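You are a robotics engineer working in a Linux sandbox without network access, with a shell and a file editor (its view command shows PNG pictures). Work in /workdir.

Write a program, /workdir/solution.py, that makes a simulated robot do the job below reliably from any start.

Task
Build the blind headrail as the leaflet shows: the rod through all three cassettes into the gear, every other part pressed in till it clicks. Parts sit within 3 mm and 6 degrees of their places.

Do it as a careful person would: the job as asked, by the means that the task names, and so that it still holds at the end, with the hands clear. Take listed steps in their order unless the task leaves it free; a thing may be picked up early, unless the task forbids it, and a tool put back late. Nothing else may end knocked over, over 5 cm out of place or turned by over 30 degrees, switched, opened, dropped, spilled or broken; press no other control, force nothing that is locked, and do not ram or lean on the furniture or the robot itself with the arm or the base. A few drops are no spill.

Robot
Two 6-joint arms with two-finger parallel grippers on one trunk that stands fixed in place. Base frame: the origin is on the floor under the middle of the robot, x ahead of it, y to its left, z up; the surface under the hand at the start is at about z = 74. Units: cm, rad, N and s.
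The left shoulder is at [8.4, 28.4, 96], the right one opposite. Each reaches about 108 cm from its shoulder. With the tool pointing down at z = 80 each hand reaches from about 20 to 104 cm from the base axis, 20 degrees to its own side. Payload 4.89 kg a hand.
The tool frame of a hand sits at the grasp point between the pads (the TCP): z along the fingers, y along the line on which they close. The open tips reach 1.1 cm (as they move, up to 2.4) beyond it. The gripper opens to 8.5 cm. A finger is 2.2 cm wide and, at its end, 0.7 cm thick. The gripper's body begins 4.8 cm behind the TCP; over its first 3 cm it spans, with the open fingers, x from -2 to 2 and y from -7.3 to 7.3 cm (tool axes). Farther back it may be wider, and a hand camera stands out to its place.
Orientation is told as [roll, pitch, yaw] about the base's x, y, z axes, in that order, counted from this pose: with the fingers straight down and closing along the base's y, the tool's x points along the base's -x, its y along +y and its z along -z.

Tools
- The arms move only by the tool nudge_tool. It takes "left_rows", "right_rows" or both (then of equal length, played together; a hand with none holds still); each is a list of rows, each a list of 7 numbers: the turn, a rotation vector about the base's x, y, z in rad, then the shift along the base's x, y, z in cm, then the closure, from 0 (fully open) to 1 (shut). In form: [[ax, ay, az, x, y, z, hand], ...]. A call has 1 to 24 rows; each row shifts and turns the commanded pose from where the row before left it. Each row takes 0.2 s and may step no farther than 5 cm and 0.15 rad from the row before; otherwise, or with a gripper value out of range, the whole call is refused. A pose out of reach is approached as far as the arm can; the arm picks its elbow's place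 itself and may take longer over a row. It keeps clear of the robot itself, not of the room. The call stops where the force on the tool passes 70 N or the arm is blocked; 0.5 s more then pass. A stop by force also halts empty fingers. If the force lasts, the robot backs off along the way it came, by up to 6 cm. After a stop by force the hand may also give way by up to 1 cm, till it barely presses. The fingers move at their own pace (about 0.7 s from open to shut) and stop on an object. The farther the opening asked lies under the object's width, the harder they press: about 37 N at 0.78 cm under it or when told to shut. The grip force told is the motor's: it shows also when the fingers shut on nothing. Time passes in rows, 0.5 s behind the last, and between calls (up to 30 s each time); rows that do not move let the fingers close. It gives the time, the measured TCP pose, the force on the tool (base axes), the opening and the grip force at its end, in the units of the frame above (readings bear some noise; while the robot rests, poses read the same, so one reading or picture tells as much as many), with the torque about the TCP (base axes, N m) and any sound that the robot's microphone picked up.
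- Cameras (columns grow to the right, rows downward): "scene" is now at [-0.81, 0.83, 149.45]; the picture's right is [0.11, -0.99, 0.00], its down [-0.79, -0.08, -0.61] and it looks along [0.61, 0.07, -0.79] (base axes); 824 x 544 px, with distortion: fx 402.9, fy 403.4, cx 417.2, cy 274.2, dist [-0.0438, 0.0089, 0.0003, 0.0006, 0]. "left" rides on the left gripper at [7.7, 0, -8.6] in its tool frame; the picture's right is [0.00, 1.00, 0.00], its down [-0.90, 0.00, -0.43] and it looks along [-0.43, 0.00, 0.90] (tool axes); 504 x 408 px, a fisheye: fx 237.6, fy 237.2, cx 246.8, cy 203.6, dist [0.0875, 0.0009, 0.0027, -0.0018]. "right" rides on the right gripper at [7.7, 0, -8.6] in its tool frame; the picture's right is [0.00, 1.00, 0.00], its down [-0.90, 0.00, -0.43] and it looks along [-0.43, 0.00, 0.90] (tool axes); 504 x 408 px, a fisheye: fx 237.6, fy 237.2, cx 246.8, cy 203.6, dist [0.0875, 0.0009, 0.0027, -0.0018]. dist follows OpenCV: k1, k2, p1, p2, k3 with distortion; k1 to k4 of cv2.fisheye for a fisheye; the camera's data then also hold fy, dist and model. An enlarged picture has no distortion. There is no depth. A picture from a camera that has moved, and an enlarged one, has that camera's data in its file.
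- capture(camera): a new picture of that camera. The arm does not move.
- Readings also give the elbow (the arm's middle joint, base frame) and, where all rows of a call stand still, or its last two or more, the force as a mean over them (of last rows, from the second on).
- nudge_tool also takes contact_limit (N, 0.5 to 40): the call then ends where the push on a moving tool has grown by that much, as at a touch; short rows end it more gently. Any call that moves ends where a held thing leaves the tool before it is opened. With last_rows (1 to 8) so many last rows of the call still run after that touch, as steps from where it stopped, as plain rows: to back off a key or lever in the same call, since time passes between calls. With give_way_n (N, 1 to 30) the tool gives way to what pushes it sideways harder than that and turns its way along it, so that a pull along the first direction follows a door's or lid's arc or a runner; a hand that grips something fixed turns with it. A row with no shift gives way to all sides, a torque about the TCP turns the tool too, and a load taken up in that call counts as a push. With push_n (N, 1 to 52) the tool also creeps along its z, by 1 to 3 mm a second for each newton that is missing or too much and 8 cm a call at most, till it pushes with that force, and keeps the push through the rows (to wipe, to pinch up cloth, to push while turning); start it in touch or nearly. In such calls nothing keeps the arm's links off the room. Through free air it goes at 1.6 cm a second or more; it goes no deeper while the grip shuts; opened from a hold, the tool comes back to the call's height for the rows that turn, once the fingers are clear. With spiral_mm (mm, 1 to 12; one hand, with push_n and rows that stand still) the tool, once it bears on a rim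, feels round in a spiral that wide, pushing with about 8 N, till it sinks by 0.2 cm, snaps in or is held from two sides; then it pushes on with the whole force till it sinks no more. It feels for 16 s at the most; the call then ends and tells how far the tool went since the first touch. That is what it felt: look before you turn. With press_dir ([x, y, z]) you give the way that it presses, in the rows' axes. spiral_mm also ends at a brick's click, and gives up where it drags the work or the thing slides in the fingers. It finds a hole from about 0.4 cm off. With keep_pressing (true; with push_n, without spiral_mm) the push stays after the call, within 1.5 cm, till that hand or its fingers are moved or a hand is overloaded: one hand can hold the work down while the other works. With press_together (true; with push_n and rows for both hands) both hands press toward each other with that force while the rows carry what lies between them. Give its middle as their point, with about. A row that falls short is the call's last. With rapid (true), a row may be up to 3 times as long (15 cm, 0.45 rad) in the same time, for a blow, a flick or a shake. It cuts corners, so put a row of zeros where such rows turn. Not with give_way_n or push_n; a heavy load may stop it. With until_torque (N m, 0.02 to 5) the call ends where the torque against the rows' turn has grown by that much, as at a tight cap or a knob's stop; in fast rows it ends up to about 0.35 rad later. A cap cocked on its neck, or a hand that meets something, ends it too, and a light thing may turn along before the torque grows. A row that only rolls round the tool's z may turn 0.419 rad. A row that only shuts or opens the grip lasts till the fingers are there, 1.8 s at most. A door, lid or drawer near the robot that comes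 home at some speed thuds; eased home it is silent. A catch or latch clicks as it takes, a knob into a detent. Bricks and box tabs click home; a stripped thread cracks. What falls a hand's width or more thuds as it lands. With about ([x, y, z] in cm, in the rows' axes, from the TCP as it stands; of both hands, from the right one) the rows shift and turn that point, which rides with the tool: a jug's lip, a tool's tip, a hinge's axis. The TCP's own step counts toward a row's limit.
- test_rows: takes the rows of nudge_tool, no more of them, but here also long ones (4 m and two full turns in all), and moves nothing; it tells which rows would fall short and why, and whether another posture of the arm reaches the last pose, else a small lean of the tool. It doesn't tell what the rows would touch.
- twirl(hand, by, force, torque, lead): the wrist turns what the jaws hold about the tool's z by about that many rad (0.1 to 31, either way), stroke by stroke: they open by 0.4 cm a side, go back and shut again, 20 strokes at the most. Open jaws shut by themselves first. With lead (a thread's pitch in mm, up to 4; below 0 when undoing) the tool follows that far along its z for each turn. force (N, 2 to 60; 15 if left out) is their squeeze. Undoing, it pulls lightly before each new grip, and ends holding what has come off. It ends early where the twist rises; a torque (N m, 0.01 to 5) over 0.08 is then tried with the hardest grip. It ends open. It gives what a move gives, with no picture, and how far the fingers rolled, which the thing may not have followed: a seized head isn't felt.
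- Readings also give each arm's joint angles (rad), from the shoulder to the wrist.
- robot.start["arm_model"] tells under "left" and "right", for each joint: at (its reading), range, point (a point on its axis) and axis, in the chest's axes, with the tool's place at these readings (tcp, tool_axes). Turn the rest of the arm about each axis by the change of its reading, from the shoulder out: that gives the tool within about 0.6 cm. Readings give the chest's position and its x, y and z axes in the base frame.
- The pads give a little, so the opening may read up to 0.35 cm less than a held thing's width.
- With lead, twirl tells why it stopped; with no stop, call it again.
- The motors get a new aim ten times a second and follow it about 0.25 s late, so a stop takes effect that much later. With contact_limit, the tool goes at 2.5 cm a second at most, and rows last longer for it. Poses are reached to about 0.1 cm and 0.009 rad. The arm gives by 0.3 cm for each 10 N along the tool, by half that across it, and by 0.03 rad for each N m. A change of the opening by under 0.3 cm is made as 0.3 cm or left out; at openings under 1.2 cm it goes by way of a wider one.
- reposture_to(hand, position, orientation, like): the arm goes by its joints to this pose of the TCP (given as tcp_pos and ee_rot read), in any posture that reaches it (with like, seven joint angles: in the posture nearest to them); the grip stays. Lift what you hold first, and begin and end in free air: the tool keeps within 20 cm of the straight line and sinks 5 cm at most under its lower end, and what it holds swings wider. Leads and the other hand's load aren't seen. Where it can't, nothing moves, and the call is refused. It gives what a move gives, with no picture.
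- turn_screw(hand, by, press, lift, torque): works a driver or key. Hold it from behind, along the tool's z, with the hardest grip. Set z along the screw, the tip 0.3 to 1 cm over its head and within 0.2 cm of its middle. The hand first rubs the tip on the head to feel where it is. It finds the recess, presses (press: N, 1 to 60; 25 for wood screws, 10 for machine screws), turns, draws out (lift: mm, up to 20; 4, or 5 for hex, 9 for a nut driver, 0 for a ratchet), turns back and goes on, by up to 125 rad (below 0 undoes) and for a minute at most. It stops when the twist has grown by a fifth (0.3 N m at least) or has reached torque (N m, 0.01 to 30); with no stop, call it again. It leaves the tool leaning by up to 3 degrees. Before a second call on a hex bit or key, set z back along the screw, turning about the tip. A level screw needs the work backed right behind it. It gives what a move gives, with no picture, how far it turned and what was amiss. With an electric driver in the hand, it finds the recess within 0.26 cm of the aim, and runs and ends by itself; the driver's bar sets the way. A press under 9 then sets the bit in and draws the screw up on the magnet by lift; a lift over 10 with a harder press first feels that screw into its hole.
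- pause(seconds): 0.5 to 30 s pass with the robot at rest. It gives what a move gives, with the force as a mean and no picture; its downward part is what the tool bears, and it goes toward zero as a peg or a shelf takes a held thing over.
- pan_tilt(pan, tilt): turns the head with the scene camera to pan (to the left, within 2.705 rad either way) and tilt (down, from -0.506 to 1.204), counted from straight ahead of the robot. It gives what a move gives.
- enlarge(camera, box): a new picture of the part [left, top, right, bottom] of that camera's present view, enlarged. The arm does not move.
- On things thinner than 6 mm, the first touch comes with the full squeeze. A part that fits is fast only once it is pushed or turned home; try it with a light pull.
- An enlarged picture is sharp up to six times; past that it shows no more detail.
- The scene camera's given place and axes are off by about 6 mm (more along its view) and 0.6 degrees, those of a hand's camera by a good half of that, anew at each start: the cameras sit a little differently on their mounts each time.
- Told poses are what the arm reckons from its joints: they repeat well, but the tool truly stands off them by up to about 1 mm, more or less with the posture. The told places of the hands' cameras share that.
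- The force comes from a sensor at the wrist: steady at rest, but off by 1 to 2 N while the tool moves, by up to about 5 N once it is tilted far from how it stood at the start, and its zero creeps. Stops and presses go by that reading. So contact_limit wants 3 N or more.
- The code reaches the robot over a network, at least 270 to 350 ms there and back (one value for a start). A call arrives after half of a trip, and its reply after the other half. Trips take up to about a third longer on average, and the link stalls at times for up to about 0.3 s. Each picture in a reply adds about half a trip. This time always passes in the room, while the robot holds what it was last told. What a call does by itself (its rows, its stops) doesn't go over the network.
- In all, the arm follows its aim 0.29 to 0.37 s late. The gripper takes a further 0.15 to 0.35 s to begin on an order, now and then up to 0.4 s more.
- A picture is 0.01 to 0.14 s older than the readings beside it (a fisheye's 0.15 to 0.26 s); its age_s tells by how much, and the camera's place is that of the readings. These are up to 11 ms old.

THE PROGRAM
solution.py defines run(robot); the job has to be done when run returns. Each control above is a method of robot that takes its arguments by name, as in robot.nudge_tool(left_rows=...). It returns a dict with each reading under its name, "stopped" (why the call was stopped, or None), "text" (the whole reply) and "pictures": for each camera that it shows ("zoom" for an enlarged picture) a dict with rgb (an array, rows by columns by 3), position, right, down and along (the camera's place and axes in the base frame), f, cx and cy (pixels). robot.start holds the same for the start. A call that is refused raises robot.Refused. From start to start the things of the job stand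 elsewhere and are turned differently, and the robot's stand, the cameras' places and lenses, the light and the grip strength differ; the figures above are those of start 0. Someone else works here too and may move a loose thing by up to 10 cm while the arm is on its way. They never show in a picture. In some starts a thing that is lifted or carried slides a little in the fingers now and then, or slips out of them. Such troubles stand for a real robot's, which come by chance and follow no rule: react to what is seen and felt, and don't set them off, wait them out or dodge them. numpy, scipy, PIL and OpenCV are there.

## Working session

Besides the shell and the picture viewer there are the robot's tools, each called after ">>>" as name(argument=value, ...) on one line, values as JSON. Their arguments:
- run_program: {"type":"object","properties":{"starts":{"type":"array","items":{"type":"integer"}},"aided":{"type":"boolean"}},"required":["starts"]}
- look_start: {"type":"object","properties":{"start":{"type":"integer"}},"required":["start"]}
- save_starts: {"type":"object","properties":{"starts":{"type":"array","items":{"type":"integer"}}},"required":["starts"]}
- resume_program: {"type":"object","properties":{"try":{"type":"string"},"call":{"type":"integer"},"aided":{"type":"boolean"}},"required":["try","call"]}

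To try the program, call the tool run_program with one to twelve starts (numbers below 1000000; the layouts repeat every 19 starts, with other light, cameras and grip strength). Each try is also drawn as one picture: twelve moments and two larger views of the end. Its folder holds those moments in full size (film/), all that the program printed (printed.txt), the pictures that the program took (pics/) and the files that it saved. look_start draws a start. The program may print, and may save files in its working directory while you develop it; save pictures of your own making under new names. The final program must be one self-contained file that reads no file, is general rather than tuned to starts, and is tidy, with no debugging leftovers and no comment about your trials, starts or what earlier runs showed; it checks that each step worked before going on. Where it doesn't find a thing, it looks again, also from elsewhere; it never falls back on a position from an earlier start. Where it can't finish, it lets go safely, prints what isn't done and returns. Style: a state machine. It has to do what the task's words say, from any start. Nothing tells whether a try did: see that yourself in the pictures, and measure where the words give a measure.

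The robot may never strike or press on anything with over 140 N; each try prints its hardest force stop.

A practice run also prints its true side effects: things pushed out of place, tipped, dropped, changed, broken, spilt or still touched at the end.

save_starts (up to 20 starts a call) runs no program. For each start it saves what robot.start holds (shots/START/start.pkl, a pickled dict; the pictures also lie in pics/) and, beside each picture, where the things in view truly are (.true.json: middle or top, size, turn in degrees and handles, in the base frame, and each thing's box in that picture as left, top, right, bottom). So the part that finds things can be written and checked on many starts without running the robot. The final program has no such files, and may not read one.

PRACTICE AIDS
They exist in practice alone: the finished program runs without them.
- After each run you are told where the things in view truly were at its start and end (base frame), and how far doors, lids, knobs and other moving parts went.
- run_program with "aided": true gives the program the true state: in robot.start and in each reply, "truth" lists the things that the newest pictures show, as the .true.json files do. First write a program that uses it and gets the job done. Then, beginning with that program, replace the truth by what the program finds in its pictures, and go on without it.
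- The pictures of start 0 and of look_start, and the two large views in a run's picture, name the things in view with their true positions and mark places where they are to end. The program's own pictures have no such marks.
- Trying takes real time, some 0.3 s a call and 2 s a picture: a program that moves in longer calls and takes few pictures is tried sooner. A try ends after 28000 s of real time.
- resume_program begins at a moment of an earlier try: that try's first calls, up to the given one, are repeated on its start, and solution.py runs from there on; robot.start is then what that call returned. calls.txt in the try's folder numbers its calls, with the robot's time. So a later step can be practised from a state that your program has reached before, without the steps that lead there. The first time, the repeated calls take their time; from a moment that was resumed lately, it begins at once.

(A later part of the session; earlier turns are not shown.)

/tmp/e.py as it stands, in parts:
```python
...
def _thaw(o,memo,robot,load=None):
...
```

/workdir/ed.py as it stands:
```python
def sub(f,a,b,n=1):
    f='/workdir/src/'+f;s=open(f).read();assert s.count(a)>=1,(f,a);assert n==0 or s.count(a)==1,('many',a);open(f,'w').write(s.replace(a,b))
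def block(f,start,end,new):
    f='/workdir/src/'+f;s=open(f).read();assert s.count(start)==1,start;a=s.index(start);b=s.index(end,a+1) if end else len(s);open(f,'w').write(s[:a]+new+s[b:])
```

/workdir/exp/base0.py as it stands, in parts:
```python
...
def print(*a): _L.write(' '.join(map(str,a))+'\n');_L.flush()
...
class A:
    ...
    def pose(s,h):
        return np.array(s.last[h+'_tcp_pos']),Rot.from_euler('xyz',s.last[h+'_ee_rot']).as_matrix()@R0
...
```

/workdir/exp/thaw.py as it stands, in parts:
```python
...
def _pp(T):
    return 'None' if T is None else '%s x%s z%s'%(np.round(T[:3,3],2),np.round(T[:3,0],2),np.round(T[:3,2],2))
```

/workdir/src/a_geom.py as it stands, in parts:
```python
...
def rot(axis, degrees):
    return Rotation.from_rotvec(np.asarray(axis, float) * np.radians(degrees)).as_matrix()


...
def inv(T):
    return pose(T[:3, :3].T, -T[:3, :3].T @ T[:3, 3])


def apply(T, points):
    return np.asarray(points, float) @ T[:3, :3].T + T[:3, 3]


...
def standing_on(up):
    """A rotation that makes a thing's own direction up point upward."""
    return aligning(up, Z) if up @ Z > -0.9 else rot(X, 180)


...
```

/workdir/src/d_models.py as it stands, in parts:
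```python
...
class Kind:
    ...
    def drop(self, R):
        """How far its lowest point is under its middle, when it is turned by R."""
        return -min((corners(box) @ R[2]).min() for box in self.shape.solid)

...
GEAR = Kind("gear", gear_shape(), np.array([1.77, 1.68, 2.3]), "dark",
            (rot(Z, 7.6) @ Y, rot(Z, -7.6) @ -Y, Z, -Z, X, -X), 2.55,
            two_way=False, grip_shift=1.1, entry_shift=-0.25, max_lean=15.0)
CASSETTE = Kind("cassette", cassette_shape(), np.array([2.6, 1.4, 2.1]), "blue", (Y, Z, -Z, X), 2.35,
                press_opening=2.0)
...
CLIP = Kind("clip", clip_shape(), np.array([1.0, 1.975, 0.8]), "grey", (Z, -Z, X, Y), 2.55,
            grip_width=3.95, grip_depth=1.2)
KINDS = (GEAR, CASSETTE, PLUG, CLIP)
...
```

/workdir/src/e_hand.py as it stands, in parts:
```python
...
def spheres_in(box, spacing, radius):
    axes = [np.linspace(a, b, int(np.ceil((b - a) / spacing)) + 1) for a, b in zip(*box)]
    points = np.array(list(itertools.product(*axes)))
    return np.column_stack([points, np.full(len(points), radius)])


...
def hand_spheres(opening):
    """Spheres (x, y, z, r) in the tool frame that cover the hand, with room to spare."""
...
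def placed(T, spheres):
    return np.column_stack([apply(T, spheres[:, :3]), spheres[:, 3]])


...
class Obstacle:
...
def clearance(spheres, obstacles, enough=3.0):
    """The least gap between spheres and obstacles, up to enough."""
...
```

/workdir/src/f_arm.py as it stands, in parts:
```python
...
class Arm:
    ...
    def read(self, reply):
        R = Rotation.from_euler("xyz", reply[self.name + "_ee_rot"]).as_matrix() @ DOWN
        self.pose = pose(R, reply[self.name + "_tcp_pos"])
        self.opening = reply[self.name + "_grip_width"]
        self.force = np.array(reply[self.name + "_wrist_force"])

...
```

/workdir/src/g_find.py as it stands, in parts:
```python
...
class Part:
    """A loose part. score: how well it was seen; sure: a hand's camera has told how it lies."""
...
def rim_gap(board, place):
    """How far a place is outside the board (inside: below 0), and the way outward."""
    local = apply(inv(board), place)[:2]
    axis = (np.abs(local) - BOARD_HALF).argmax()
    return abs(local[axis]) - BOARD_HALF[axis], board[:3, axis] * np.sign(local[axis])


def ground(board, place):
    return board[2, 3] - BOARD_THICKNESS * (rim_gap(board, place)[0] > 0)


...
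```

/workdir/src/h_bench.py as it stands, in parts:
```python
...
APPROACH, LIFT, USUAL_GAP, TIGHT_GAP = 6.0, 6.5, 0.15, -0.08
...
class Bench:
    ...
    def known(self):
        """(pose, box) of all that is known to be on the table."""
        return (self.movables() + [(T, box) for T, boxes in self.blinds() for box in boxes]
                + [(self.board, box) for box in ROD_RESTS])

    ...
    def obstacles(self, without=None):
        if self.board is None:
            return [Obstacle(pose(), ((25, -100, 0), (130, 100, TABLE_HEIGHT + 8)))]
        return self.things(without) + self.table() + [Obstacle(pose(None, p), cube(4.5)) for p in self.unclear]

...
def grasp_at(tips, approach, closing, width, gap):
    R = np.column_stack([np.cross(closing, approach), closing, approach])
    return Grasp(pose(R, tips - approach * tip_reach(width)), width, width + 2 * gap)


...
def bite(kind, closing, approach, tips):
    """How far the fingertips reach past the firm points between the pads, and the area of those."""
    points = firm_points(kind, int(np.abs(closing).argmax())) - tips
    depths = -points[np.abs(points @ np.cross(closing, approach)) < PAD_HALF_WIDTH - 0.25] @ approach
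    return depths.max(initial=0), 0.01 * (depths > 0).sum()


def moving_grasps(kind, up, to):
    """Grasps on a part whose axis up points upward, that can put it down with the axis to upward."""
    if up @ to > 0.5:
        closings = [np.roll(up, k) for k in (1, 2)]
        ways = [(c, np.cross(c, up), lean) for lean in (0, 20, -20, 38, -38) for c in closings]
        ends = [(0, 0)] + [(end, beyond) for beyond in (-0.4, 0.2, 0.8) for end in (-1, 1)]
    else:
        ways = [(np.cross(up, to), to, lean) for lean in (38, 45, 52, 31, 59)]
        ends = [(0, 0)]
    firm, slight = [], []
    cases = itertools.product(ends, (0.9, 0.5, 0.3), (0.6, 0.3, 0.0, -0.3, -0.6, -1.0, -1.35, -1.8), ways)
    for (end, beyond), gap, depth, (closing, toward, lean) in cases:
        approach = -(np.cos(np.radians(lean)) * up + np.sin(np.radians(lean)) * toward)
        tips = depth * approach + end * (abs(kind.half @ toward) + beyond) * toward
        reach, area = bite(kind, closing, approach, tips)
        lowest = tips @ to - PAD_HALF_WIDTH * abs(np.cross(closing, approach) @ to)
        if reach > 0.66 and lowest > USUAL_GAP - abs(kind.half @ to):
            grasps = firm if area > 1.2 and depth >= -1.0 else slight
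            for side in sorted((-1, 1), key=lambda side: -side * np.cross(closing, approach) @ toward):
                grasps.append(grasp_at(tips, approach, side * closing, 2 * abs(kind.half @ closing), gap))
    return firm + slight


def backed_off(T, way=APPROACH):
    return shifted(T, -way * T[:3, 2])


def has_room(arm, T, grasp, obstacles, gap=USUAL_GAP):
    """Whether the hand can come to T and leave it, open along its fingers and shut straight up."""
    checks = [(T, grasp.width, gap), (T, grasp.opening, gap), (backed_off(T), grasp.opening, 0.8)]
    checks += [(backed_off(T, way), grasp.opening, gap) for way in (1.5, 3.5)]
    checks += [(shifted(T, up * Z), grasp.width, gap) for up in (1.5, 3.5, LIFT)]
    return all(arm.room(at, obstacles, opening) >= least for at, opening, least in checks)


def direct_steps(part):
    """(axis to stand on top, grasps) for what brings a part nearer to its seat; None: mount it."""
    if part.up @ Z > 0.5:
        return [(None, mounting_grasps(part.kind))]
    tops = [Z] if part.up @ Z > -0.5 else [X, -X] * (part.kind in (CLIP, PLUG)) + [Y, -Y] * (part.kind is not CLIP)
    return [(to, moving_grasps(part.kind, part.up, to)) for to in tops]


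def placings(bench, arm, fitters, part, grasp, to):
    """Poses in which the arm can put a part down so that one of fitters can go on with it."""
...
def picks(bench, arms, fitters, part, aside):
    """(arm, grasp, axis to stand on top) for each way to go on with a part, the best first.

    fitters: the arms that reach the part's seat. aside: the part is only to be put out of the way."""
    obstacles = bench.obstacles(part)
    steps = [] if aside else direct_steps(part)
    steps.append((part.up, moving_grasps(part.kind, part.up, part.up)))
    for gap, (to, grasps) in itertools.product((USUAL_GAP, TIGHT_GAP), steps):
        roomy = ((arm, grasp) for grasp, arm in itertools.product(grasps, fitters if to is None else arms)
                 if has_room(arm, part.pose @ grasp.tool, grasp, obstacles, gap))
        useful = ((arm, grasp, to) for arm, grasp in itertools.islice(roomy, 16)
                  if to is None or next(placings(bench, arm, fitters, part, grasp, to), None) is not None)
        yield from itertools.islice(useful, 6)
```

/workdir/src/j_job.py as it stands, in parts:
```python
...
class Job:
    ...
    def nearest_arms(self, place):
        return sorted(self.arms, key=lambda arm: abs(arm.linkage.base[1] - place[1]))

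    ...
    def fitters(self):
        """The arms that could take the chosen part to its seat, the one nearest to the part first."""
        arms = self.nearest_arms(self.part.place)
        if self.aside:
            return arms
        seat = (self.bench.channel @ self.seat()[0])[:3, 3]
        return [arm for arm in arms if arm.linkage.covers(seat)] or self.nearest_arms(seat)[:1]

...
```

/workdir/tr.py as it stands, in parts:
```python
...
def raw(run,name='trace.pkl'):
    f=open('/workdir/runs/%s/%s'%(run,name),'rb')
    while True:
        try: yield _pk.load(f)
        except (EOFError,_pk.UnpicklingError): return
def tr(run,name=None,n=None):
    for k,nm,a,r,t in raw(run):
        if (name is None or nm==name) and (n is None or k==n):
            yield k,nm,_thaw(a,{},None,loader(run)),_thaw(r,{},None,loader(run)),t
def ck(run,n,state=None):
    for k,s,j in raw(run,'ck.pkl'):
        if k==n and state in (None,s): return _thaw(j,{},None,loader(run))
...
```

```bash
cd /workdir && cat exp/logger.py exp/full.py sum.py; cat /tmp/t20.py; nproc; free -g; df -h /workdir | tail -1; du -sh runs
```

```text
import pickle as _pk, time as _time, io as _io, os as _os, builtins as _bi
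np.set_printoptions(precision=3,suppress=True,linewidth=200)
_L=open('out.txt','w')
def log(*a): _L.write(' '.join(map(str,a))+'\n');_L.flush()
def print(*a): log('PRINT',*a);_bi.print(*a)
class Logged:
    """dev only: records calls"""
    def __init__(s,r,n=0):
        s.r=r;s.start=r.start;s.Refused=r.Refused;s.n=n;s.truth={};s.note(r.start);s.time=0
    def note(s,rep):
        if rep.get('truth'): s.truth=rep['truth']
    def __getattr__(s,name):
        if name.startswith('__'): raise AttributeError(name)
        def call(**kw):
            try: rep=getattr(s.r,name)(**kw)
            except s.r.Refused as e:
                s.n+=1;log('   REFUSED',name,e);raise
            s.n+=1;s.note(rep);s.time=rep.get('time',s.time)
            for p in rep.get('pictures',{}).values(): p['n']=s.n
            extra=[l[:90] for l in rep['text'].split('\n') if not l.startswith(('left_','right_','time','chest','head','left joints','right joints','stopped in'))]
            if name=='nudge_tool':
                h='left' if 'left_rows' in kw else 'right';st=rep['stopped'] or ''
                st='CONTACT' if 'as much as was asked' in st else st[:160]
                log(f'   [{s.n}] t={rep.get("time")}',h[0],len(kw[h+'_rows']),kw.get('contact_limit',''),rep[h+'_tcp_pos'],rep[h+'_ee_rot'],'F',rep[h+'_wrist_force'],'w',rep[h+'_grip_width'],'g',rep[h+'_grasp_force'],st,extra or '')
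            elif name=='test_rows':
                if 'would fall short' in rep['text']: log(f'   [{s.n}] test',rep['text'][:160].replace('\n',' '))
            else: log(f'   [{s.n}]',name,kw.get('camera',''),extra if name not in('enlarge','capture') else '')
            return rep
        return call
# dev harness: traces, checkpoints
_SHARED={'GEAR':GEAR,'CASSETTE':CASSETTE,'PLUG':PLUG,'CLIP':CLIP,'ROD':ROD,'CHANNEL':CHANNEL,'BOARD':BOARD,'LEAFLET':LEAFLET,**{k.name:k.shape for k in KINDS}}
_CLS={c.__name__:c for c in (Job,Arm,Head,Bench,Part,Grasp,Shape,Linkage)}
class _Tag(np.ndarray): pass
def _freeze(o,memo):
    if isinstance(o,_Tag) and o.dtype==np.uint8 and o.ndim==3 and hasattr(o,'n'): return ('@rgb',o.n)
    for k,v in _SHARED.items():
        if o is v: return ('@shared',k)
    if isinstance(o,Logged): return ('@robot',)
    if isinstance(o,View): return ('@view',getattr(o,'n',None),o.told,o.pose,o.f,o.centre,[(T,[np.array(b) for b in bx]) for T,bx in o.blinds],getattr(o,'tool',None))
    if type(o).__name__ in _CLS:
        if id(o) in memo: return ('@ref',id(o))
        memo.add(id(o));return ('@obj',type(o).__name__,id(o),{k:_freeze(v,memo) for k,v in o.__dict__.items()})
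    if isinstance(o,(list,tuple)): return ('@seq',isinstance(o,list),[_freeze(v,memo) for v in o])
    if isinstance(o,dict): return {k:(np.zeros(np.shape(v)[:2]+(0,)) if k=='rgb' else _freeze(v,memo)) for k,v in o.items()}
    if isinstance(o,enum.Enum): return o.name
    return o
def _thaw(o,memo,robot,load=None):
    t=lambda v:_thaw(v,memo,robot,load)
    if isinstance(o,dict): return {k:t(v) for k,v in o.items()}
    if isinstance(o,tuple):
        if o[0]=='@shared': return _SHARED[o[1]]
        if o[0]=='@robot': return robot
        if o[0]=='@ref': return memo[o[1]]
        if o[0]=='@view': return load(o)
        if o[0]=='@rgb': return load((0,o[1],np.eye(4),np.eye(4),1,(0,0),[],None)).rgb
        if o[0]=='@seq': return (list if o[1] else tuple)(t(v) for v in o[2])
        x=memo[o[2]]=object.__new__(_CLS[o[1]]);x.__dict__.update(t(o[3]));return x
    return o
def _pp(T):
    return 'None' if T is None else '%s x%s z%s'%(np.round(T[:3,3],2),np.round(T[:3,0],2),np.round(T[:3,2],2))
PATCH=None
def _load(run,o):
    import glob,os
    _,n,told,P,f,c,bl,tool=o;d='/workdir/runs/'+run
    ns=[int(l.split(']')[0][4:]) for l in open(d+'/out.txt') if l.startswith('   [') and '] enlarge' in l]
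    fs=sorted(glob.glob(d+'/pics/*zoom.png'),key=lambda f:int(os.path.basename(f).split('_')[0]))
    v=View(dict(rgb=cv2.imread(dict(zip(ns[::-1],fs[::-1]))[n])[...,::-1].copy(),right=told[:3,0],down=told[:3,1],along=told[:3,2],position=told[:3,3],f=f,cx=c[0]+.5,cy=c[1]+.5),np.eye(4),bl);v.pose=P;v.n=n;v.rgb.n=n;return v
def run(robot,resume=None):
    resume=RESUME
    ck=None
    if resume:
        f=open('/workdir/runs/%s/ck.pkl'%resume[0],'rb')
        while ck is None or ck[0]!=resume[1]: ck=_pk.load(f)
    R=Logged(robot,resume[1] if resume else 0)
    trace=open('trace.pkl','wb');cks=open('ck.pkl','wb');G=globals()
    init=View.__init__
    def vinit(s,picture,*a,**k): init(s,picture,*a,**k);s.n=picture.get('n');s.rgb=s.rgb.view(_Tag);s.rgb.n=s.n
    View.__init__=vinit
    def near(T,name):
        c=[t for t in R.truth if name in t['name']]
        if not c or T is None: return ''
        t=min(c,key=lambda t:np.linalg.norm(T[:3,3]-t['centre']));return 'TRUE d=%s yaw %s tilt %s'%(np.round(T[:3,3]-t['centre'],2),t['yaw'],t['tilt'])
    def nm(shape): return next((k.name for k in KINDS if k.shape is shape),'rod' if shape is ROD else 'channel')
    depth=[0]
    def wrap(name,say):
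        f=G[name]
        def g(*a,**k):
            fa=_freeze(a if name!='find_near' else a[:2]+(a[2][:1],)+a[3:6],set()) if not depth[0] else None
            depth[0]+=1;t0=_time.process_time()
            try: r=f(*a,**k)
            finally: depth[0]-=1
            if not depth[0]:
                _pk.dump((R.n,name,fa,_freeze(r,set()),R.truth),trace);trace.flush()
                log('  >',name,'%.1fs'%(_time.process_time()-t0),say(r,*a))
            return r
        G[name]=g
    wrap('find_held',lambda r,v,s,T:'%s sup %.2f moved %s %.1fdeg %s'%(nm(s),support([v],s,r),np.round(v.tool[:3,:3].T@(r-T)[:3,3],2),turn_between(r,T),near(r,nm(s))))
    wrap('find_again',lambda r,v,s,T,*a:'%s sup %.2f moved %s %.1fdeg %s'%(nm(s),support([v],s,r),np.round((r-T)[:3,3],2),turn_between(r,T),near(r,nm(s))))
    wrap('find_rail',lambda r,v,s,T:'None' if r is None else 'sup %.2f marks %.2f moved %s %.2fdeg %s'%(support([v],s,r),support([v],s.crosswise(),r),np.round((r-T)[:3,3],2),heading(r[:3,0])-heading(T[:3,0]),near(shifted(r,1.7*Z),'channel')))
    wrap('find_near',lambda r,v,k,*a:'%s %d %s'%(k.name,len(a[0]),[round(support([v],k.shape,T),2) for T in r[:4]]))
    wrap('way_up',lambda r,V,k,T:'%s sure %.0f sup %.2f %s %s'%(k.name,r[1],support(V,k.shape,r[0]),_pp(r[0]),near(r[0],k.name)))
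    wrap('find_parts',lambda r,*a:[(p.kind.name,round(p.score,2),near(p.pose,p.kind.name)[5:28]) for p in r[:10]])
    wrap('place_rod',lambda r,V,*a:'None' if r is None else '%s sup %.2f %s'%(_pp(r),support(V,ROD,r),near(r,'rod')))
    wrap('changes',lambda r,*a:[list(np.round(p[:2],1)) for p in r[:6]].__repr__().replace('np.float64',''))
    wrap('find_rod',lambda r,*a:near(r,'rod'))
    wrap('find_held_rod',lambda r,o,s,T:'None' if r is None else 'sup %.2f %.2f moved %s %s %s'%(support([o],ROD,r),support([s],ROD,r),np.round((r-T)[:3,3],2),np.round(np.degrees(rotvec(r@inv(T))),2),near(r,'rod')))
    wrap('slide_rod',lambda r,V,T,*a:'%s %s'%(np.round((r-T)[:3,3],2),near(r,'rod')))
    wrap('floor_darkness',lambda r,*a:r)
    wrap('adjust',lambda r,V,th,*a:'cor %s %s sup %s %s'%(r[0][:3,3],np.degrees(rotvec(r[0])),[round(support([v],th[-1][0],r[1][-1]),2) for v in V],near(shifted(r[1][-1],1.7*Z),'channel')))
    t00=_time.time()
    def state_wrap(st):
        f=getattr(Job,st.name.lower())
        def g(job):
            _pk.dump((R.n,st.name,_freeze(job,set())),cks);cks.flush()
            log('==',st.name,'call',R.n,'t',R.time,'real %d'%(_time.time()-t00),name_of(job.steps[0][0]) if job.steps else '',_pp(job.part.pose) if job.part else '')
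            if STOP and STOP(job,st): return State.DONE
            r=f(job)
            return r
        setattr(Job,st.name.lower(),g)
    ms=Job.measure_seating
    def ms2(job):
        r=ms(job);c=[t for t in R.truth if 'channel' in t['name']];p=[t for t in R.truth if job.part.kind.name in t['name']]
        tr=''
        if c and p:
            C=pose(rot(Z,c[0]['yaw']),np.subtract(c[0]['centre'],(0,0,1.7)));q=[apply(inv(C@job.seat()[0]),t['centre']) for t in p];k=int(np.argmin(np.linalg.norm(q,axis=1)));tr='%s tilt %s'%(np.round(q[k],2),p[k]['tilt'])
        log('  > seating',np.round(r[:3,3],2),np.round(np.degrees(rotvec(r)),1),'clicked',job.arm.clicked,'TRUE',tr);return r
    Job.measure_seating=ms2
    for st in State:
        if st is not State.DONE: state_wrap(st)
    if PATCH: PATCH(R)
    if ck:
        job=_thaw(ck[2],{},R,lambda o:_load(resume[0],o));job.run(State[ck[1]])
    else: Job(R).run()
    log('END real %d'%(_time.time()-t00),'t',R.time,'calls',R.n)
import sys,re,glob
AB=dict(FIND_BENCH='FB',CALIBRATE='CAL',SURVEY='sv',SWEEP='SWEEP',CHOOSE='',INSPECT='i',PICK='p',SET_DOWN='d',INSERT='in',LOWER='lo',PRESS='pr',REGRIP='REGRIP',PICK_ROD='PR',HOLD_CHANNEL='HC',FEED_ROD='FR',PUSH_ROD='PU',CHECK='CHECK',RECOVER='REC',PUT_BACK='BACK',GIVE_UP='GIVEUP')
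for pat in sys.argv[1:]:
  for d in sorted(glob.glob('/workdir/runs/%s*'%pat)):
    out=[];last=None
    try: L=open(d+'/out.txt').read().split('\n')
    except OSError: print(d,'no log');continue
    for l in L:
        if l.startswith('=='):
            w=l.split()
            if len(w)>8 and w[8]!=last: last=w[8];out.append('|'+last[:4]+':')
            a=AB.get(w[1],w[1])
            if a: out.append(a+(w[3] if a.isupper() else ''))
        elif l.startswith('PRINT'): out.append('<<%s>>'%l[6:130])
        elif l.startswith('END'): out.append(l)
    print(d.split('/')[-1],' '.join(out))
exec(open('/workdir/tr.py').read())
import time,sys
rng=np.random.default_rng(int(sys.argv[3]) if len(sys.argv)>3 else 0)
kind={k.name:k for k in KINDS}[sys.argv[1]];N=int(sys.argv[2])
jobs=[ck('023_start110',903,'PICK'),ck('023_start108',1817,'PICK'),ck('023_start101',901,'PICK'),ck('023_start105',1259,'PICK')]
from collections import Counter
C=Counter()
for up in (X,-X,Y,-Y,Z,-Z):
  n=0
  while n<N:
    job=jobs[rng.integers(4)];b=job.bench;b.loose=[]
    u=up if kind is not GEAR or abs(up@Y)<.5 else kind.ups[0 if up@Y>0 else 1]
    R=rot(Z,rng.uniform(0,360))@standing_on(u)
    p=apply(b.board,(rng.uniform(-45,45),rng.uniform(-17,22),0));p[2]=ground(b.board,p)+kind.drop(R)
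    if abs(rim_gap(b.board,p)[0])<2.5: continue
    part=Part(kind,pose(R,p),1,True);pts=placed(part.pose,np.vstack([spheres_in(x,.4,0) for x in kind.shape.solid]))
    if clearance(pts,[Obstacle(*t) for t in b.known()])<0: continue
    n+=1;chain=[];t=time.time();p0=p
    for step in range(7):
        b.loose=[part];o=next(picks(b,job.nearest_arms(part.place),part,False),None)
        if o is None: chain.append('STUCK');break
        a,g,to=o
        if to is None: chain.append('M');break
        chain.append('a' if to@part.up>.5 else 't')
        b.loose=[];part=Part(kind,next(placings(b,a,part,g,to)),1,True)
    C[(tuple(up.astype(int).tolist()),''.join(chain))]+=1
    if chain[-1]!='M': print(up,chain,np.round(apply(inv(b.board),p0),1))
for k in sorted(C): print(kind.name,k,C[k])
2
               total        used        free      shared  buff/cache   available
Mem:               3           0           3           0           0           3
Swap:              0           0           0
/dev/vda        252G  2.6G   79G   4% /
1.1G	runs
```

```bash
cd /workdir && cat exp/thaw.py; ls runs/023_start110 runs/023_start108 runs/023_start101 runs/023_start105; cat ed.py dev.py
```

```text
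# dev harness: traces, checkpoints
_SHARED={'GEAR':GEAR,'CASSETTE':CASSETTE,'PLUG':PLUG,'CLIP':CLIP,'ROD':ROD,'CHANNEL':CHANNEL,'BOARD':BOARD,'LEAFLET':LEAFLET,**{k.name:k.shape for k in KINDS}}
_CLS={c.__name__:c for c in (Job,Arm,Head,Bench,Part,Grasp,Shape,Linkage)}
def _freeze(o,memo):
    for k,v in _SHARED.items():
        if o is v: return ('@shared',k)
    if isinstance(o,Logged): return ('@robot',)
    if isinstance(o,View): return ('@view',o.n,o.told,o.pose,o.f,o.centre,[(T,[np.array(b) for b in bx]) for T,bx in o.blinds],getattr(o,'tool',None))
    if type(o).__name__ in _CLS:
        if id(o) in memo: return ('@ref',id(o))
        memo.add(id(o));return ('@obj',type(o).__name__,id(o),{k:_freeze(v,memo) for k,v in o.__dict__.items()})
    if isinstance(o,(list,tuple)): return ('@seq',isinstance(o,list),[_freeze(v,memo) for v in o])
    if isinstance(o,dict): return {k:(np.zeros(np.shape(v)[:2]+(0,)) if k=='rgb' else _freeze(v,memo)) for k,v in o.items()}
    if isinstance(o,enum.Enum): return o.name
    return o
def _thaw(o,memo,robot,load=None):
    t=lambda v:_thaw(v,memo,robot,load)
    if isinstance(o,dict): return {k:t(v) for k,v in o.items()}
    if isinstance(o,tuple):
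        if o[0]=='@shared': return _SHARED[o[1]]
        if o[0]=='@robot': return robot
        if o[0]=='@ref': return memo[o[1]]
        if o[0]=='@view': return load(o)
        if o[0]=='@rgb': return load((0,o[1],np.eye(4),np.eye(4),1,(0,0),[],None)).rgb
        if o[0]=='@seq': return (list if o[1] else tuple)(t(v) for v in o[2])
        x=memo[o[2]]=object.__new__(_CLS[o[1]]);x.__dict__.update(t(o[3]));return x
    return o
def _pp(T):
    return 'None' if T is None else '%s x%s z%s'%(np.round(T[:3,3],2),np.round(T[:3,0],2),np.round(T[:3,2],2))
runs/023_start101:
calls.txt
ck.pkl
film.png
out.txt
printed.txt
solution.py
trace.pkl

runs/023_start105:
calls.txt
film.png
out.txt
printed.txt
solution.py
trace.pkl

runs/023_start108:
calls.txt
film.png
out.txt
printed.txt
solution.py
trace.pkl

runs/023_start110:
calls.txt
ck.pkl
film.png
out.txt
printed.txt
solution.py
trace.pkl
def sub(f,a,b,n=1):
    f='/workdir/src/'+f;s=open(f).read();assert s.count(a)>=1,(f,a);assert n==0 or s.count(a)==1,('many',a);open(f,'w').write(s.replace(a,b))
def block(f,start,end,new):
    f='/workdir/src/'+f;s=open(f).read();assert s.count(start)==1,start;a=s.index(start);b=s.index(end,a+1) if end else len(s);open(f,'w').write(s[:a]+new+s[b:])
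import glob,pickle,json,os
_src=''.join(open(f).read() for f in sorted(glob.glob('/workdir/src/[a-y]_*.py')))
exec(compile(_src,'src','exec'))
np.set_printoptions(precision=3,suppress=True,linewidth=170)
def draw(view,items,gain=None):
    im=view.rgb.astype(np.float32)
    if gain is None: gain=min(3,110/max(im.mean(),1))
    im=np.clip(im*gain,0,255).astype(np.uint8).copy()
    for k,(shape,T) in enumerate(items):
        _,uv,_=view.edges(shape,T)
        for u in uv: cv2.circle(im,(int(round(u[0]*16)),int(round(u[1]*16))),14,[(255,0,0),(0,255,0),(255,255,0),(255,0,255)][k%4],-1,cv2.LINE_AA,4)
    return im
def show(ims,cols=3,path='/tmp/a.png',scale=1):
    if scale!=1: ims=[cv2.resize(i,None,fx=scale,fy=scale,interpolation=cv2.INTER_AREA) for i in ims]
    h=max(i.shape[0] for i in ims);w=max(i.shape[1] for i in ims);cols=min(cols,len(ims))
    M=np.zeros((h*((len(ims)+cols-1)//cols),w*cols,3),np.uint8)
    for k,i in enumerate(ims):
        if i.ndim==2: i=np.dstack([i]*3)
        M[k//cols*h:k//cols*h+i.shape[0],k%cols*w:k%cols*w+i.shape[1]]=i
    cv2.imwrite(path,M[...,::-1])
def fitdims(V,build,q,T,sig,n=4,reach=(.2,.15,.1,.06)):
    """joint fit of dims and pose; shape must keep its sample count"""
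    q0=np.array(q,float);q=q0.copy()
    for it in range(n):
        s=build(q);T=refine(V,s,T,[.3,.3,.3,.1,.1,.1],reaches=(reach[it],)*2)
        ms=[match(v,s,T,reach[it]) for v in V];ms=[m for m in ms if m]
        base=s.samples[:,:3]
        idx=[]
        for m in ms:
            i=np.array([np.argmin(np.abs(np.linalg.norm(base-p,axis=1)-s.samples[:,12])) for p in m.points]);idx.append((i,m.points-base[i]))
        def res(x):
            S=build(x[6:],s).samples[:,:3];r=[]
            for m,(i,o) in zip(ms,idx):
                m.points=S[i]+o;r.append(m.misses(T@twist(x[:6]))*np.sqrt(m.weights))
            return np.concatenate(r+[(x[6:]-q0)/sig])
        r=least_squares(res,np.r_[np.zeros(6),q],loss='cauchy',x_scale=.05);q=r.x[6:];T=T@twist(r.x[:6])
        print(q,np.median(np.abs(r.fun)))
    return q,T
class FixShape(Shape):
    def line(self,a,b,fa,fb=None,radius=0.):
        a,b=np.array(a,float),np.array(b,float);n=14
        self.add(a+(np.arange(n)[:,None]+.5)/n*(b-a),unit(b-a),fa,fa if fb is None else fb,radius)
    def circle(self,c,n,r):
        sp=self.spacing;self.spacing=6.3*r/30;Shape.circle(self,c,n,r);self.spacing=sp
```

```bash
cd /workdir && ls -la runs/*/ck.pkl | tail -20; python3 - <<'E'
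import re
s=open('/workdir/tr.py').read()
if 'nopics' not in s:
    s+='''
def nopics(o):
    class V: rgb=None
    return V
def ck0(run,n,state=None):
    for k,s,j in raw(run,'ck.pkl'):
        if k==n and state in (None,s): return _thaw(j,{},None,nopics)
def cks(run,state):
    return [_thaw(j,{},None,nopics) for k,s,j in raw(run,'ck.pkl') if s==state]
'''
    open('/workdir/tr.py','w').write(s)
E
cat > /tmp/t20.py <<'E'
exec(open('/workdir/tr.py').read())
import time,sys
rng=np.random.default_rng(int(sys.argv[3]) if len(sys.argv)>3 else 0)
kind={k.name:k for k in KINDS}[sys.argv[1]];N=int(sys.argv[2])
jobs=[]
for r in ('023_start110','023_start101','024_start108','024_start107'):
    if os.path.exists('/workdir/runs/%s/ck.pkl'%r):
        js=[j for j in cks(r,'PICK') if j.steps[0][0] is kind]
        jobs+=js[:1]+js[-1:]
print(len(jobs))
from collections import Counter
C=Counter()
for up in (X,-X,Y,-Y,Z,-Z):
  n=0
  while n<N:
    job=jobs[rng.integers(len(jobs))];b=job.bench;b.loose=[];b.unclear=[];job.aside=False
    u=up if kind is not GEAR or abs(up@Y)<.5 else kind.ups[0 if up@Y>0 else 1]
    R=rot(Z,rng.uniform(0,360))@standing_on(u)
    p=apply(b.board,(rng.uniform(-45,45),rng.uniform(-17,22),0));p[2]=ground(b.board,p)+kind.drop(R)
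    if abs(rim_gap(b.board,p)[0])<2.5: continue
    part=Part(kind,pose(R,p),1,True);pts=placed(part.pose,np.vstack([spheres_in(x,.4,0) for x in kind.shape.solid]))
    if clearance(pts,[Obstacle(*t) for t in b.known()])<0: continue
    n+=1;chain=[];t=time.time();p0=p
    for step in range(7):
        b.loose=[part];job.part=part;F=job.fitters();o=next(picks(b,job.nearest_arms(part.place),F,part,False),None)
        if o is None: chain.append('STUCK');break
        a,g,to=o
        if to is None: chain.append('M');break
        chain.append('a' if to@part.up>.5 else 't')
        b.loose=[];part=Part(kind,next(placings(b,a,F,part,g,to)),1,True)
    C[(tuple(up.astype(int).tolist()),''.join(chain))]+=1
    if chain[-1]!='M': print(up,chain,np.round(apply(inv(b.board),p0),1))
for k in sorted(C): print(kind.name,k,C[k])
E
(timeout 500 python3 /tmp/t20.py cassette 8 > /tmp/o1 2>&1 & timeout 500 python3 /tmp/t20.py clip 8 > /tmp/o2 2>&1; wait); cat /tmp/o1 /tmp/o2
```

```text
-rw-r--r-- 1 agent agent 20777876 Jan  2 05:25 runs/022_start16/ck.pkl
-rw-r--r-- 1 agent agent 16327711 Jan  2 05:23 runs/022_start17/ck.pkl
-rw-r--r-- 1 agent agent 18518302 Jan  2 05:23 runs/022_start18/ck.pkl
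-rw-r--r-- 1 agent agent 21757475 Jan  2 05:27 runs/022_start5/ck.pkl
-rw-r--r-- 1 agent agent 16333140 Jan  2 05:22 runs/022_start7/ck.pkl
-rw-r--r-- 1 agent agent 16304053 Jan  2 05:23 runs/022_start8/ck.pkl
-rw-r--r-- 1 agent agent 30343090 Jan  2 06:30 runs/023_start101/ck.pkl
-rw-r--r-- 1 agent agent   212276 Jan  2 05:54 runs/023_start102/ck.pkl
-rw-r--r-- 1 agent agent   204857 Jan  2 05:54 runs/023_start103/ck.pkl
-rw-r--r-- 1 agent agent   142750 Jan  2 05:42 runs/023_start104/ck.pkl
-rw-r--r-- 1 agent agent   157121 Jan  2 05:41 runs/023_start106/ck.pkl
-rw-r--r-- 1 agent agent   513526 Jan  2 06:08 runs/023_start107/ck.pkl
-rw-r--r-- 1 agent agent   221525 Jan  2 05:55 runs/023_start109/ck.pkl
-rw-r--r-- 1 agent agent 35214974 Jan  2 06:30 runs/023_start110/ck.pkl
-rw-r--r-- 1 agent agent   156778 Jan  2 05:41 runs/023_start111/ck.pkl
-rw-r--r-- 1 agent agent 28871898 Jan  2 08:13 runs/024_start101/ck.pkl
-rw-r--r-- 1 agent agent 24028366 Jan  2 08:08 runs/024_start102/ck.pkl
-rw-r--r-- 1 agent agent 19251978 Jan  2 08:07 runs/024_start107/ck.pkl
-rw-r--r-- 1 agent agent 26812213 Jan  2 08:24 runs/024_start108/ck.pkl
-rw-r--r-- 1 agent agent 31487964 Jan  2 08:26 runs/024_start110/ck.pkl
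8
[1. 0. 0.] ['a', 'a', 'a', 'a', 'a', 'a', 'a'] [35.1 19.4  1.7]
[-1. -0. -0.] ['a', 'a', 'a', 'a', 'a', 'a', 'a'] [-5.4 20.2  1.7]
cassette ((-1, 0, 0), 'aaaaaaa') 1
cassette ((-1, 0, 0), 'atM') 1
cassette ((-1, 0, 0), 'tM') 6
cassette ((0, -1, 0), 'atM') 2
cassette ((0, -1, 0), 'tM') 6
cassette ((0, 0, -1), 'ttM') 8
cassette ((0, 0, 1), 'M') 8
cassette ((0, 1, 0), 'atM') 2
cassette ((0, 1, 0), 'tM') 6
cassette ((1, 0, 0), 'aaaaaaa') 1
cassette ((1, 0, 0), 'tM') 7
4
clip ((-1, 0, 0), 'atM') 7
clip ((-1, 0, 0), 'tM') 1
clip ((0, -1, 0), 'tM') 8
clip ((0, 0, -1), 'ttM') 8
clip ((0, 0, 1), 'M') 7
clip ((0, 0, 1), 'aM') 1
clip ((0, 1, 0), 'atM') 3
clip ((0, 1, 0), 'tM') 5
clip ((1, 0, 0), 'atM') 2
clip ((1, 0, 0), 'tM') 6
```

```bash
cd /workdir && cat > /tmp/t23.py <<'E'
exec(open('/workdir/tr.py').read())
import time,sys
rng=np.random.default_rng(0)
kind=CASSETTE;N=8
jobs=[]
for r in ('023_start110','023_start101','024_start108','024_start107'):
    if os.path.exists('/workdir/runs/%s/ck.pkl'%r):
        js=[j for j in cks(r,'PICK') if j.steps[0][0] is kind]
        jobs+=js[:1]+js[-1:]
for up in (X,-X):
  n=0
  while n<N:
    ji=rng.integers(len(jobs));job=jobs[ji];b=job.bench;b.loose=[];b.unclear=[];job.aside=False
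    u=up
    R=rot(Z,rng.uniform(0,360))@standing_on(u)
    p=apply(b.board,(rng.uniform(-45,45),rng.uniform(-17,22),0));p[2]=ground(b.board,p)+kind.drop(R)
    if abs(rim_gap(b.board,p)[0])<2.5: continue
    part=Part(kind,pose(R,p),1,True);pts=placed(part.pose,np.vstack([spheres_in(x,.4,0) for x in kind.shape.solid]))
    if clearance(pts,[Obstacle(*t) for t in b.known()])<0: continue
    n+=1;chain=[];t=time.time();p0=p;L=[]
    for step in range(4):
        b.loose=[part];job.part=part;F=job.fitters();o=next(picks(b,job.nearest_arms(part.place),F,part,False),None)
        if o is None: chain.append('STUCK');break
        a,g,to=o
        L.append((a.name,[f.name for f in F],_pp(part.pose),to))
        if to is None: chain.append('M');break
        chain.append('a' if to@part.up>.5 else 't')
        b.loose=[];part=Part(kind,next(placings(b,a,F,part,g,to)),1,True)
    if chain[-1]!='M':
        print(ji,up,chain,np.round(apply(inv(b.board),p0),1),'seat',apply(b.channel,job.steps[0][1]*X),[a.linkage.base for a in job.arms])
        for l in L: print('  ',l)
        ob=b.obstacles(part)
        for to,grasps in direct_steps(part):
            ro=[(a,g) for g in grasps for a in job.nearest_arms(part.place) if has_room(a,part.pose@g.tool,g,ob)]
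            print('   grasps',len(grasps),'roomy',len(ro),[(a.name[0],next(placings(b,a,F,part,g,to),None) is not None) for a,g in ro[:30]])
E
timeout 560 python3 /tmp/t23.py
```

```text
3 [1. 0. 0.] ['a', 'a', 'a', 'a'] [35.1 19.4  1.7] seat [ 61.395 -12.839  74.908] [array([ 6., 42., 96.]), array([  6., -42.,  96.])]
   ('right', ['right', 'left'], '[ 79.8  -43.15  76.61] x[-0.  0.  1.] z[ 1.   -0.09  0.  ]', array([1., 0., 0.]))
   ('right', ['right', 'left'], '[ 80.37 -42.09  76.61] x[-0. -0.  1.] z[0.87 0.5  0.  ]', array([1., 0., 0.]))
   ('right', ['right', 'left'], '[ 80.37 -42.09  76.61] x[-0. -0.  1.] z[0.87 0.5  0.  ]', array([1., 0., 0.]))
   ('right', ['right', 'left'], '[ 80.37 -42.09  76.61] x[-0. -0.  1.] z[0.87 0.5  0.  ]', array([1., 0., 0.]))
   grasps 240 roomy 3 [('r', False), ('r', False), ('r', False)]
4 [-1. -0. -0.] ['a', 'a', 'a', 'a'] [-5.4 20.2  1.7] seat [46.304 14.377 74.9  ] [array([ 6.01, 42.01, 96.  ]), array([  6.01, -41.99,  96.  ])]
   ('left', ['left', 'right'], '[65.58  2.37 76.6 ] x[ 0. -0. -1.] z[ 0.9  -0.44  0.  ]', array([-1., -0., -0.]))
   ('left', ['left', 'right'], '[65.35  3.01 76.6 ] x[ 0. -0. -1.] z[ 0.87 -0.5   0.  ]', array([-1., -0., -0.]))
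   ('left', ['left', 'right'], '[65.35  3.01 76.6 ] x[ 0. -0. -1.] z[ 0.87 -0.5   0.  ]', array([-1., -0., -0.]))
   ('left', ['left', 'right'], '[65.35  3.01 76.6 ] x[ 0. -0. -1.] z[ 0.87 -0.5   0.  ]', array([-1., -0., -0.]))
   grasps 240 roomy 42 [('l', False), ('r', False), ('l', False), ('r', False), ('l', False), ('r', False), ('l', False), ('r', False), ('l', False), ('r', False), ('l', False), ('r', False), ('l', False), ('r', False), ('l', False), ('r', False), ('l', False), ('r', False), ('l', False), ('r', False), ('l', False), ('r', False), ('l', False), ('r', False), ('l', False), ('r', False), ('l', False), ('r', False), ('l', False), ('r', False)]
```

```bash
cd /workdir && python3 - <<'E'
exec(open('ed.py').read())
block('h_bench.py','def moving_grasps(','def backed_off(','''def headroom(kind, grasp, up):
    """How far the hand stays above the ground where the part stands with this axis upward."""
    spheres = placed(grasp.tool, hand_spheres(round(grasp.opening, 1)))
    return (spheres[:, :3] @ up - spheres[:, 3]).min() + abs(kind.half @ up)


@functools.lru_cache(maxsize=None)
def moving_grasps(kind, up, to):
    """Grasps on a part whose axis up points upward, that can put it down with the axis to upward."""
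    up, to = np.array(up), np.array(to)
    if up @ to > 0.5:
        closings = [np.roll(up, k) for k in (1, 2)]
        ways = [(c, np.cross(c, up), lean) for lean in (0, 20, -20, 38, -38) for c in closings]
        ends = [(0, 0)] + [(end, beyond) for beyond in (-0.4, 0.2, 0.8) for end in (-1, 1)]
    else:
        ways = [(np.cross(up, to), to, lean) for lean in (38, 45, 52, 31, 59)]
        ends = [(0, 0)]
    firm, slight = [], []
    cases = itertools.product(ends, (0.9, 0.5, 0.3), (0.6, 0.3, 0.0, -0.3, -0.6, -1.0, -1.35, -1.8), ways)
    for (end, beyond), gap, depth, (closing, toward, lean) in cases:
        approach = -(np.cos(np.radians(lean)) * up + np.sin(np.radians(lean)) * toward)
        tips = depth * approach + end * (abs(kind.half @ toward) + beyond) * toward
        reach, area = bite(kind, closing, approach, tips)
        for side in sorted((-1, 1), key=lambda side: -side * np.cross(closing, approach) @ toward):
            grasp = grasp_at(tips, approach, side * closing, 2 * abs(kind.half @ closing), gap)
            if reach > 0.66 and headroom(kind, grasp, to) > USUAL_GAP:
                (firm if area > 1.2 and depth >= -1.0 else slight).append(grasp)
    return firm + slight


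''')
sub('h_bench.py','moving_grasps(part.kind, part.up, to))','moving_grasps(part.kind, tuple(part.up), tuple(to)))')
sub('h_bench.py','moving_grasps(part.kind, part.up, part.up))','moving_grasps(part.kind, tuple(part.up), tuple(part.up)))')
E
grep -n "moving_grasps" src/*.py
(timeout 550 python3 /tmp/t20.py cassette 14 > /tmp/o1 2>&1 & (timeout 250 python3 /tmp/t20.py clip 10;  timeout 150 python3 /tmp/t20.py plug 10; timeout 150 python3 /tmp/t20.py gear 10) > /tmp/o2 2>&1; wait); cat /tmp/o1 /tmp/o2
```

```text
src/h_bench.py:141:def moving_grasps(kind, up, to):
src/h_bench.py:181:    return [(to, moving_grasps(part.kind, tuple(part.up), tuple(to))) for to in tops]
src/h_bench.py:206:    steps.append((part.up, moving_grasps(part.kind, tuple(part.up), tuple(part.up))))
8
cassette ((-1, 0, 0), 'atM') 3
cassette ((-1, 0, 0), 'tM') 11
cassette ((0, -1, 0), 'atM') 1
cassette ((0, -1, 0), 'tM') 13
cassette ((0, 0, -1), 'ttM') 14
cassette ((0, 0, 1), 'M') 12
cassette ((0, 0, 1), 'aM') 2
cassette ((0, 1, 0), 'atM') 2
cassette ((0, 1, 0), 'tM') 12
cassette ((1, 0, 0), 'atM') 2
cassette ((1, 0, 0), 'tM') 12
4
[-0. -0. -1.] ['t', 'a', 'a', 'a', 'a', 'a', 'a'] [-38.4  -7.4   0.8]
clip ((-1, 0, 0), 'atM') 9
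clip ((-1, 0, 0), 'tM') 1
clip ((0, -1, 0), 'tM') 10
clip ((0, 0, -1), 'attM') 1
clip ((0, 0, -1), 'taaaaaa') 1
clip ((0, 0, -1), 'ttM') 8
clip ((0, 0, 1), 'M') 9
clip ((0, 0, 1), 'aM') 1
clip ((0, 1, 0), 'atM') 5
clip ((0, 1, 0), 'tM') 5
clip ((1, 0, 0), 'atM') 2
clip ((1, 0, 0), 'tM') 8
4
plug ((-1, 0, 0), 'atM') 4
plug ((-1, 0, 0), 'tM') 6
plug ((0, -1, 0), 'atM') 1
plug ((0, -1, 0), 'tM') 9
plug ((0, 0, -1), 'ttM') 10
plug ((0, 0, 1), 'M') 10
plug ((0, 1, 0), 'atM') 4
plug ((0, 1, 0), 'tM') 6
plug ((1, 0, 0), 'atM') 1
plug ((1, 0, 0), 'tM') 9
8
gear ((-1, 0, 0), 'atM') 2
gear ((-1, 0, 0), 'tM') 8
gear ((0, -1, 0), 'atM') 2
gear ((0, -1, 0), 'tM') 8
gear ((0, 0, -1), 'ttM') 10
gear ((0, 0, 1), 'M') 9
gear ((0, 0, 1), 'aM') 1
gear ((0, 1, 0), 'atM') 4
gear ((0, 1, 0), 'tM') 6
gear ((1, 0, 0), 'atM') 3
gear ((1, 0, 0), 'tM') 7
```

```bash
cd /workdir && cat > /tmp/t23.py <<'E'
exec(open('/workdir/tr.py').read())
import time,sys
rng=np.random.default_rng(0)
kind=CLIP;N=10
jobs=[]
for r in ('023_start110','023_start101','024_start108','024_start107'):
    if os.path.exists('/workdir/runs/%s/ck.pkl'%r):
        js=[j for j in cks(r,'PICK') if j.steps[0][0] is kind]
        jobs+=js[:1]+js[-1:]
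for up in (X,-X,Y,-Y,Z,-Z):
  n=0
  while n<N:
    ji=rng.integers(len(jobs));job=jobs[ji];b=job.bench;b.loose=[];b.unclear=[];job.aside=False
    u=up
    R=rot(Z,rng.uniform(0,360))@standing_on(u)
    p=apply(b.board,(rng.uniform(-45,45),rng.uniform(-17,22),0));p[2]=ground(b.board,p)+kind.drop(R)
    if abs(rim_gap(b.board,p)[0])<2.5: continue
    part=Part(kind,pose(R,p),1,True);pts=placed(part.pose,np.vstack([spheres_in(x,.4,0) for x in kind.shape.solid]))
    if clearance(pts,[Obstacle(*t) for t in b.known()])<0: continue
    n+=1;chain=[];t=time.time();p0=p;L=[]
    if up@Z>-.5: continue
    for step in range(4):
        b.loose=[part];job.part=part;F=job.fitters();o=next(picks(b,job.nearest_arms(part.place),F,part,False),None)
        if o is None: chain.append('STUCK');break
        a,g,to=o
        L.append((a.name,[f.name for f in F],_pp(part.pose),to))
        if to is None: chain.append('M');break
        chain.append('a' if to@part.up>.5 else 't')
        b.loose=[];part=Part(kind,next(placings(b,a,F,part,g,to)),1,True)
    if chain[-1]!='M':
        print(ji,up,chain,np.round(apply(inv(b.board),p0),1),'seat',apply(b.channel,job.steps[0][1]*X),[a.linkage.base for a in job.arms])
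        for l in L: print('  ',l)
        ob=b.obstacles(part)
        for to,grasps in direct_steps(part):
            ro=[(a,g) for g in grasps for a in job.nearest_arms(part.place) if has_room(a,part.pose@g.tool,g,ob)]
            print('   grasps',len(grasps),'roomy',len(ro),[(a.name[0],next(placings(b,a,F,part,g,to),None) is not None, np.round(g.tool[:3,2],2), round(headroom(kind,g,to),2),round(g.opening-g.width,1)) for a,g in ro[:30]])
E
timeout 560 python3 /tmp/t23.py
```

```text
3 [-0. -0. -1.] ['t', 'a', 'a', 'a'] [-38.4  -7.4   0.8] seat [61.305  3.968 74.908] [array([ 6., 42., 96.]), array([  6., -42.,  96.])]
   ('left', ['left', 'right'], '[52.4  30.06 75.71] x[-0.77 -0.64  0.  ] z[-0.  0. -1.]', array([1., 0., 0.]))
   ('left', ['left', 'right'], '[51.79 29.69 75.91] x[-0. -0.  1.] z[0.87 0.5  0.  ]', array([1., 0., 0.]))
   ('left', ['left', 'right'], '[51.79 29.69 75.91] x[-0. -0.  1.] z[0.87 0.5  0.  ]', array([1., 0., 0.]))
   ('left', ['left', 'right'], '[51.79 29.69 75.91] x[-0. -0.  1.] z[0.87 0.5  0.  ]', array([1., 0., 0.]))
   grasps 38 roomy 6 [('l', False, array([-0.71, -0.  , -0.71]), np.float64(0.25), np.float64(1.8)), ('l', False, array([-0.71, -0.  , -0.71]), np.float64(0.25), np.float64(1.8)), ('l', False, array([-0.79, -0.  , -0.62]), np.float64(0.31), np.float64(1.8)), ('l', False, array([-0.86, -0.  , -0.52]), np.float64(0.17), np.float64(1.8)), ('l', False, array([-0.79, -0.  , -0.62]), np.float64(0.21), np.float64(1.0)), ('l', False, array([-0.79, -0.  , -0.62]), np.float64(0.17), np.float64(0.6))]
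```

```bash
cd /workdir && python3 - <<'E'
exec(open('ed.py').read())
sub('h_bench.py','''    spheres = placed(grasp.tool, hand_spheres(round(grasp.opening, 1)))
''','''    spheres = placed(grasp.tool, np.vstack([hand_spheres(round(w, 1)) for w in (grasp.width, grasp.opening)]))
''')
E
(timeout 550 python3 /tmp/t20.py clip 30 1 > /tmp/o1 2>&1 & (timeout 250 python3 /tmp/t20.py cassette 20 1;  timeout 150 python3 /tmp/t20.py plug 20 1; timeout 150 python3 /tmp/t20.py gear 20 1) > /tmp/o2 2>&1; wait); cat /tmp/o1 /tmp/o2 | grep -v "'tM'\|'M')\|'ttM'"
```

```text
8
cassette ((-1, 0, 0), 'atM') 4
cassette ((0, -1, 0), 'atM') 5
cassette ((0, 0, 1), 'aM') 2
cassette ((0, 1, 0), 'atM') 3
cassette ((1, 0, 0), 'atM') 2
4
plug ((-1, 0, 0), 'atM') 7
plug ((0, -1, 0), 'atM') 4
plug ((0, 0, 1), 'aM') 1
plug ((0, 1, 0), 'atM') 3
plug ((1, 0, 0), 'atM') 4
8
gear ((-1, 0, 0), 'atM') 3
gear ((0, -1, 0), 'atM') 3
gear ((0, 0, 1), 'aM') 2
gear ((0, 1, 0), 'atM') 4
gear ((1, 0, 0), 'atM') 2
```

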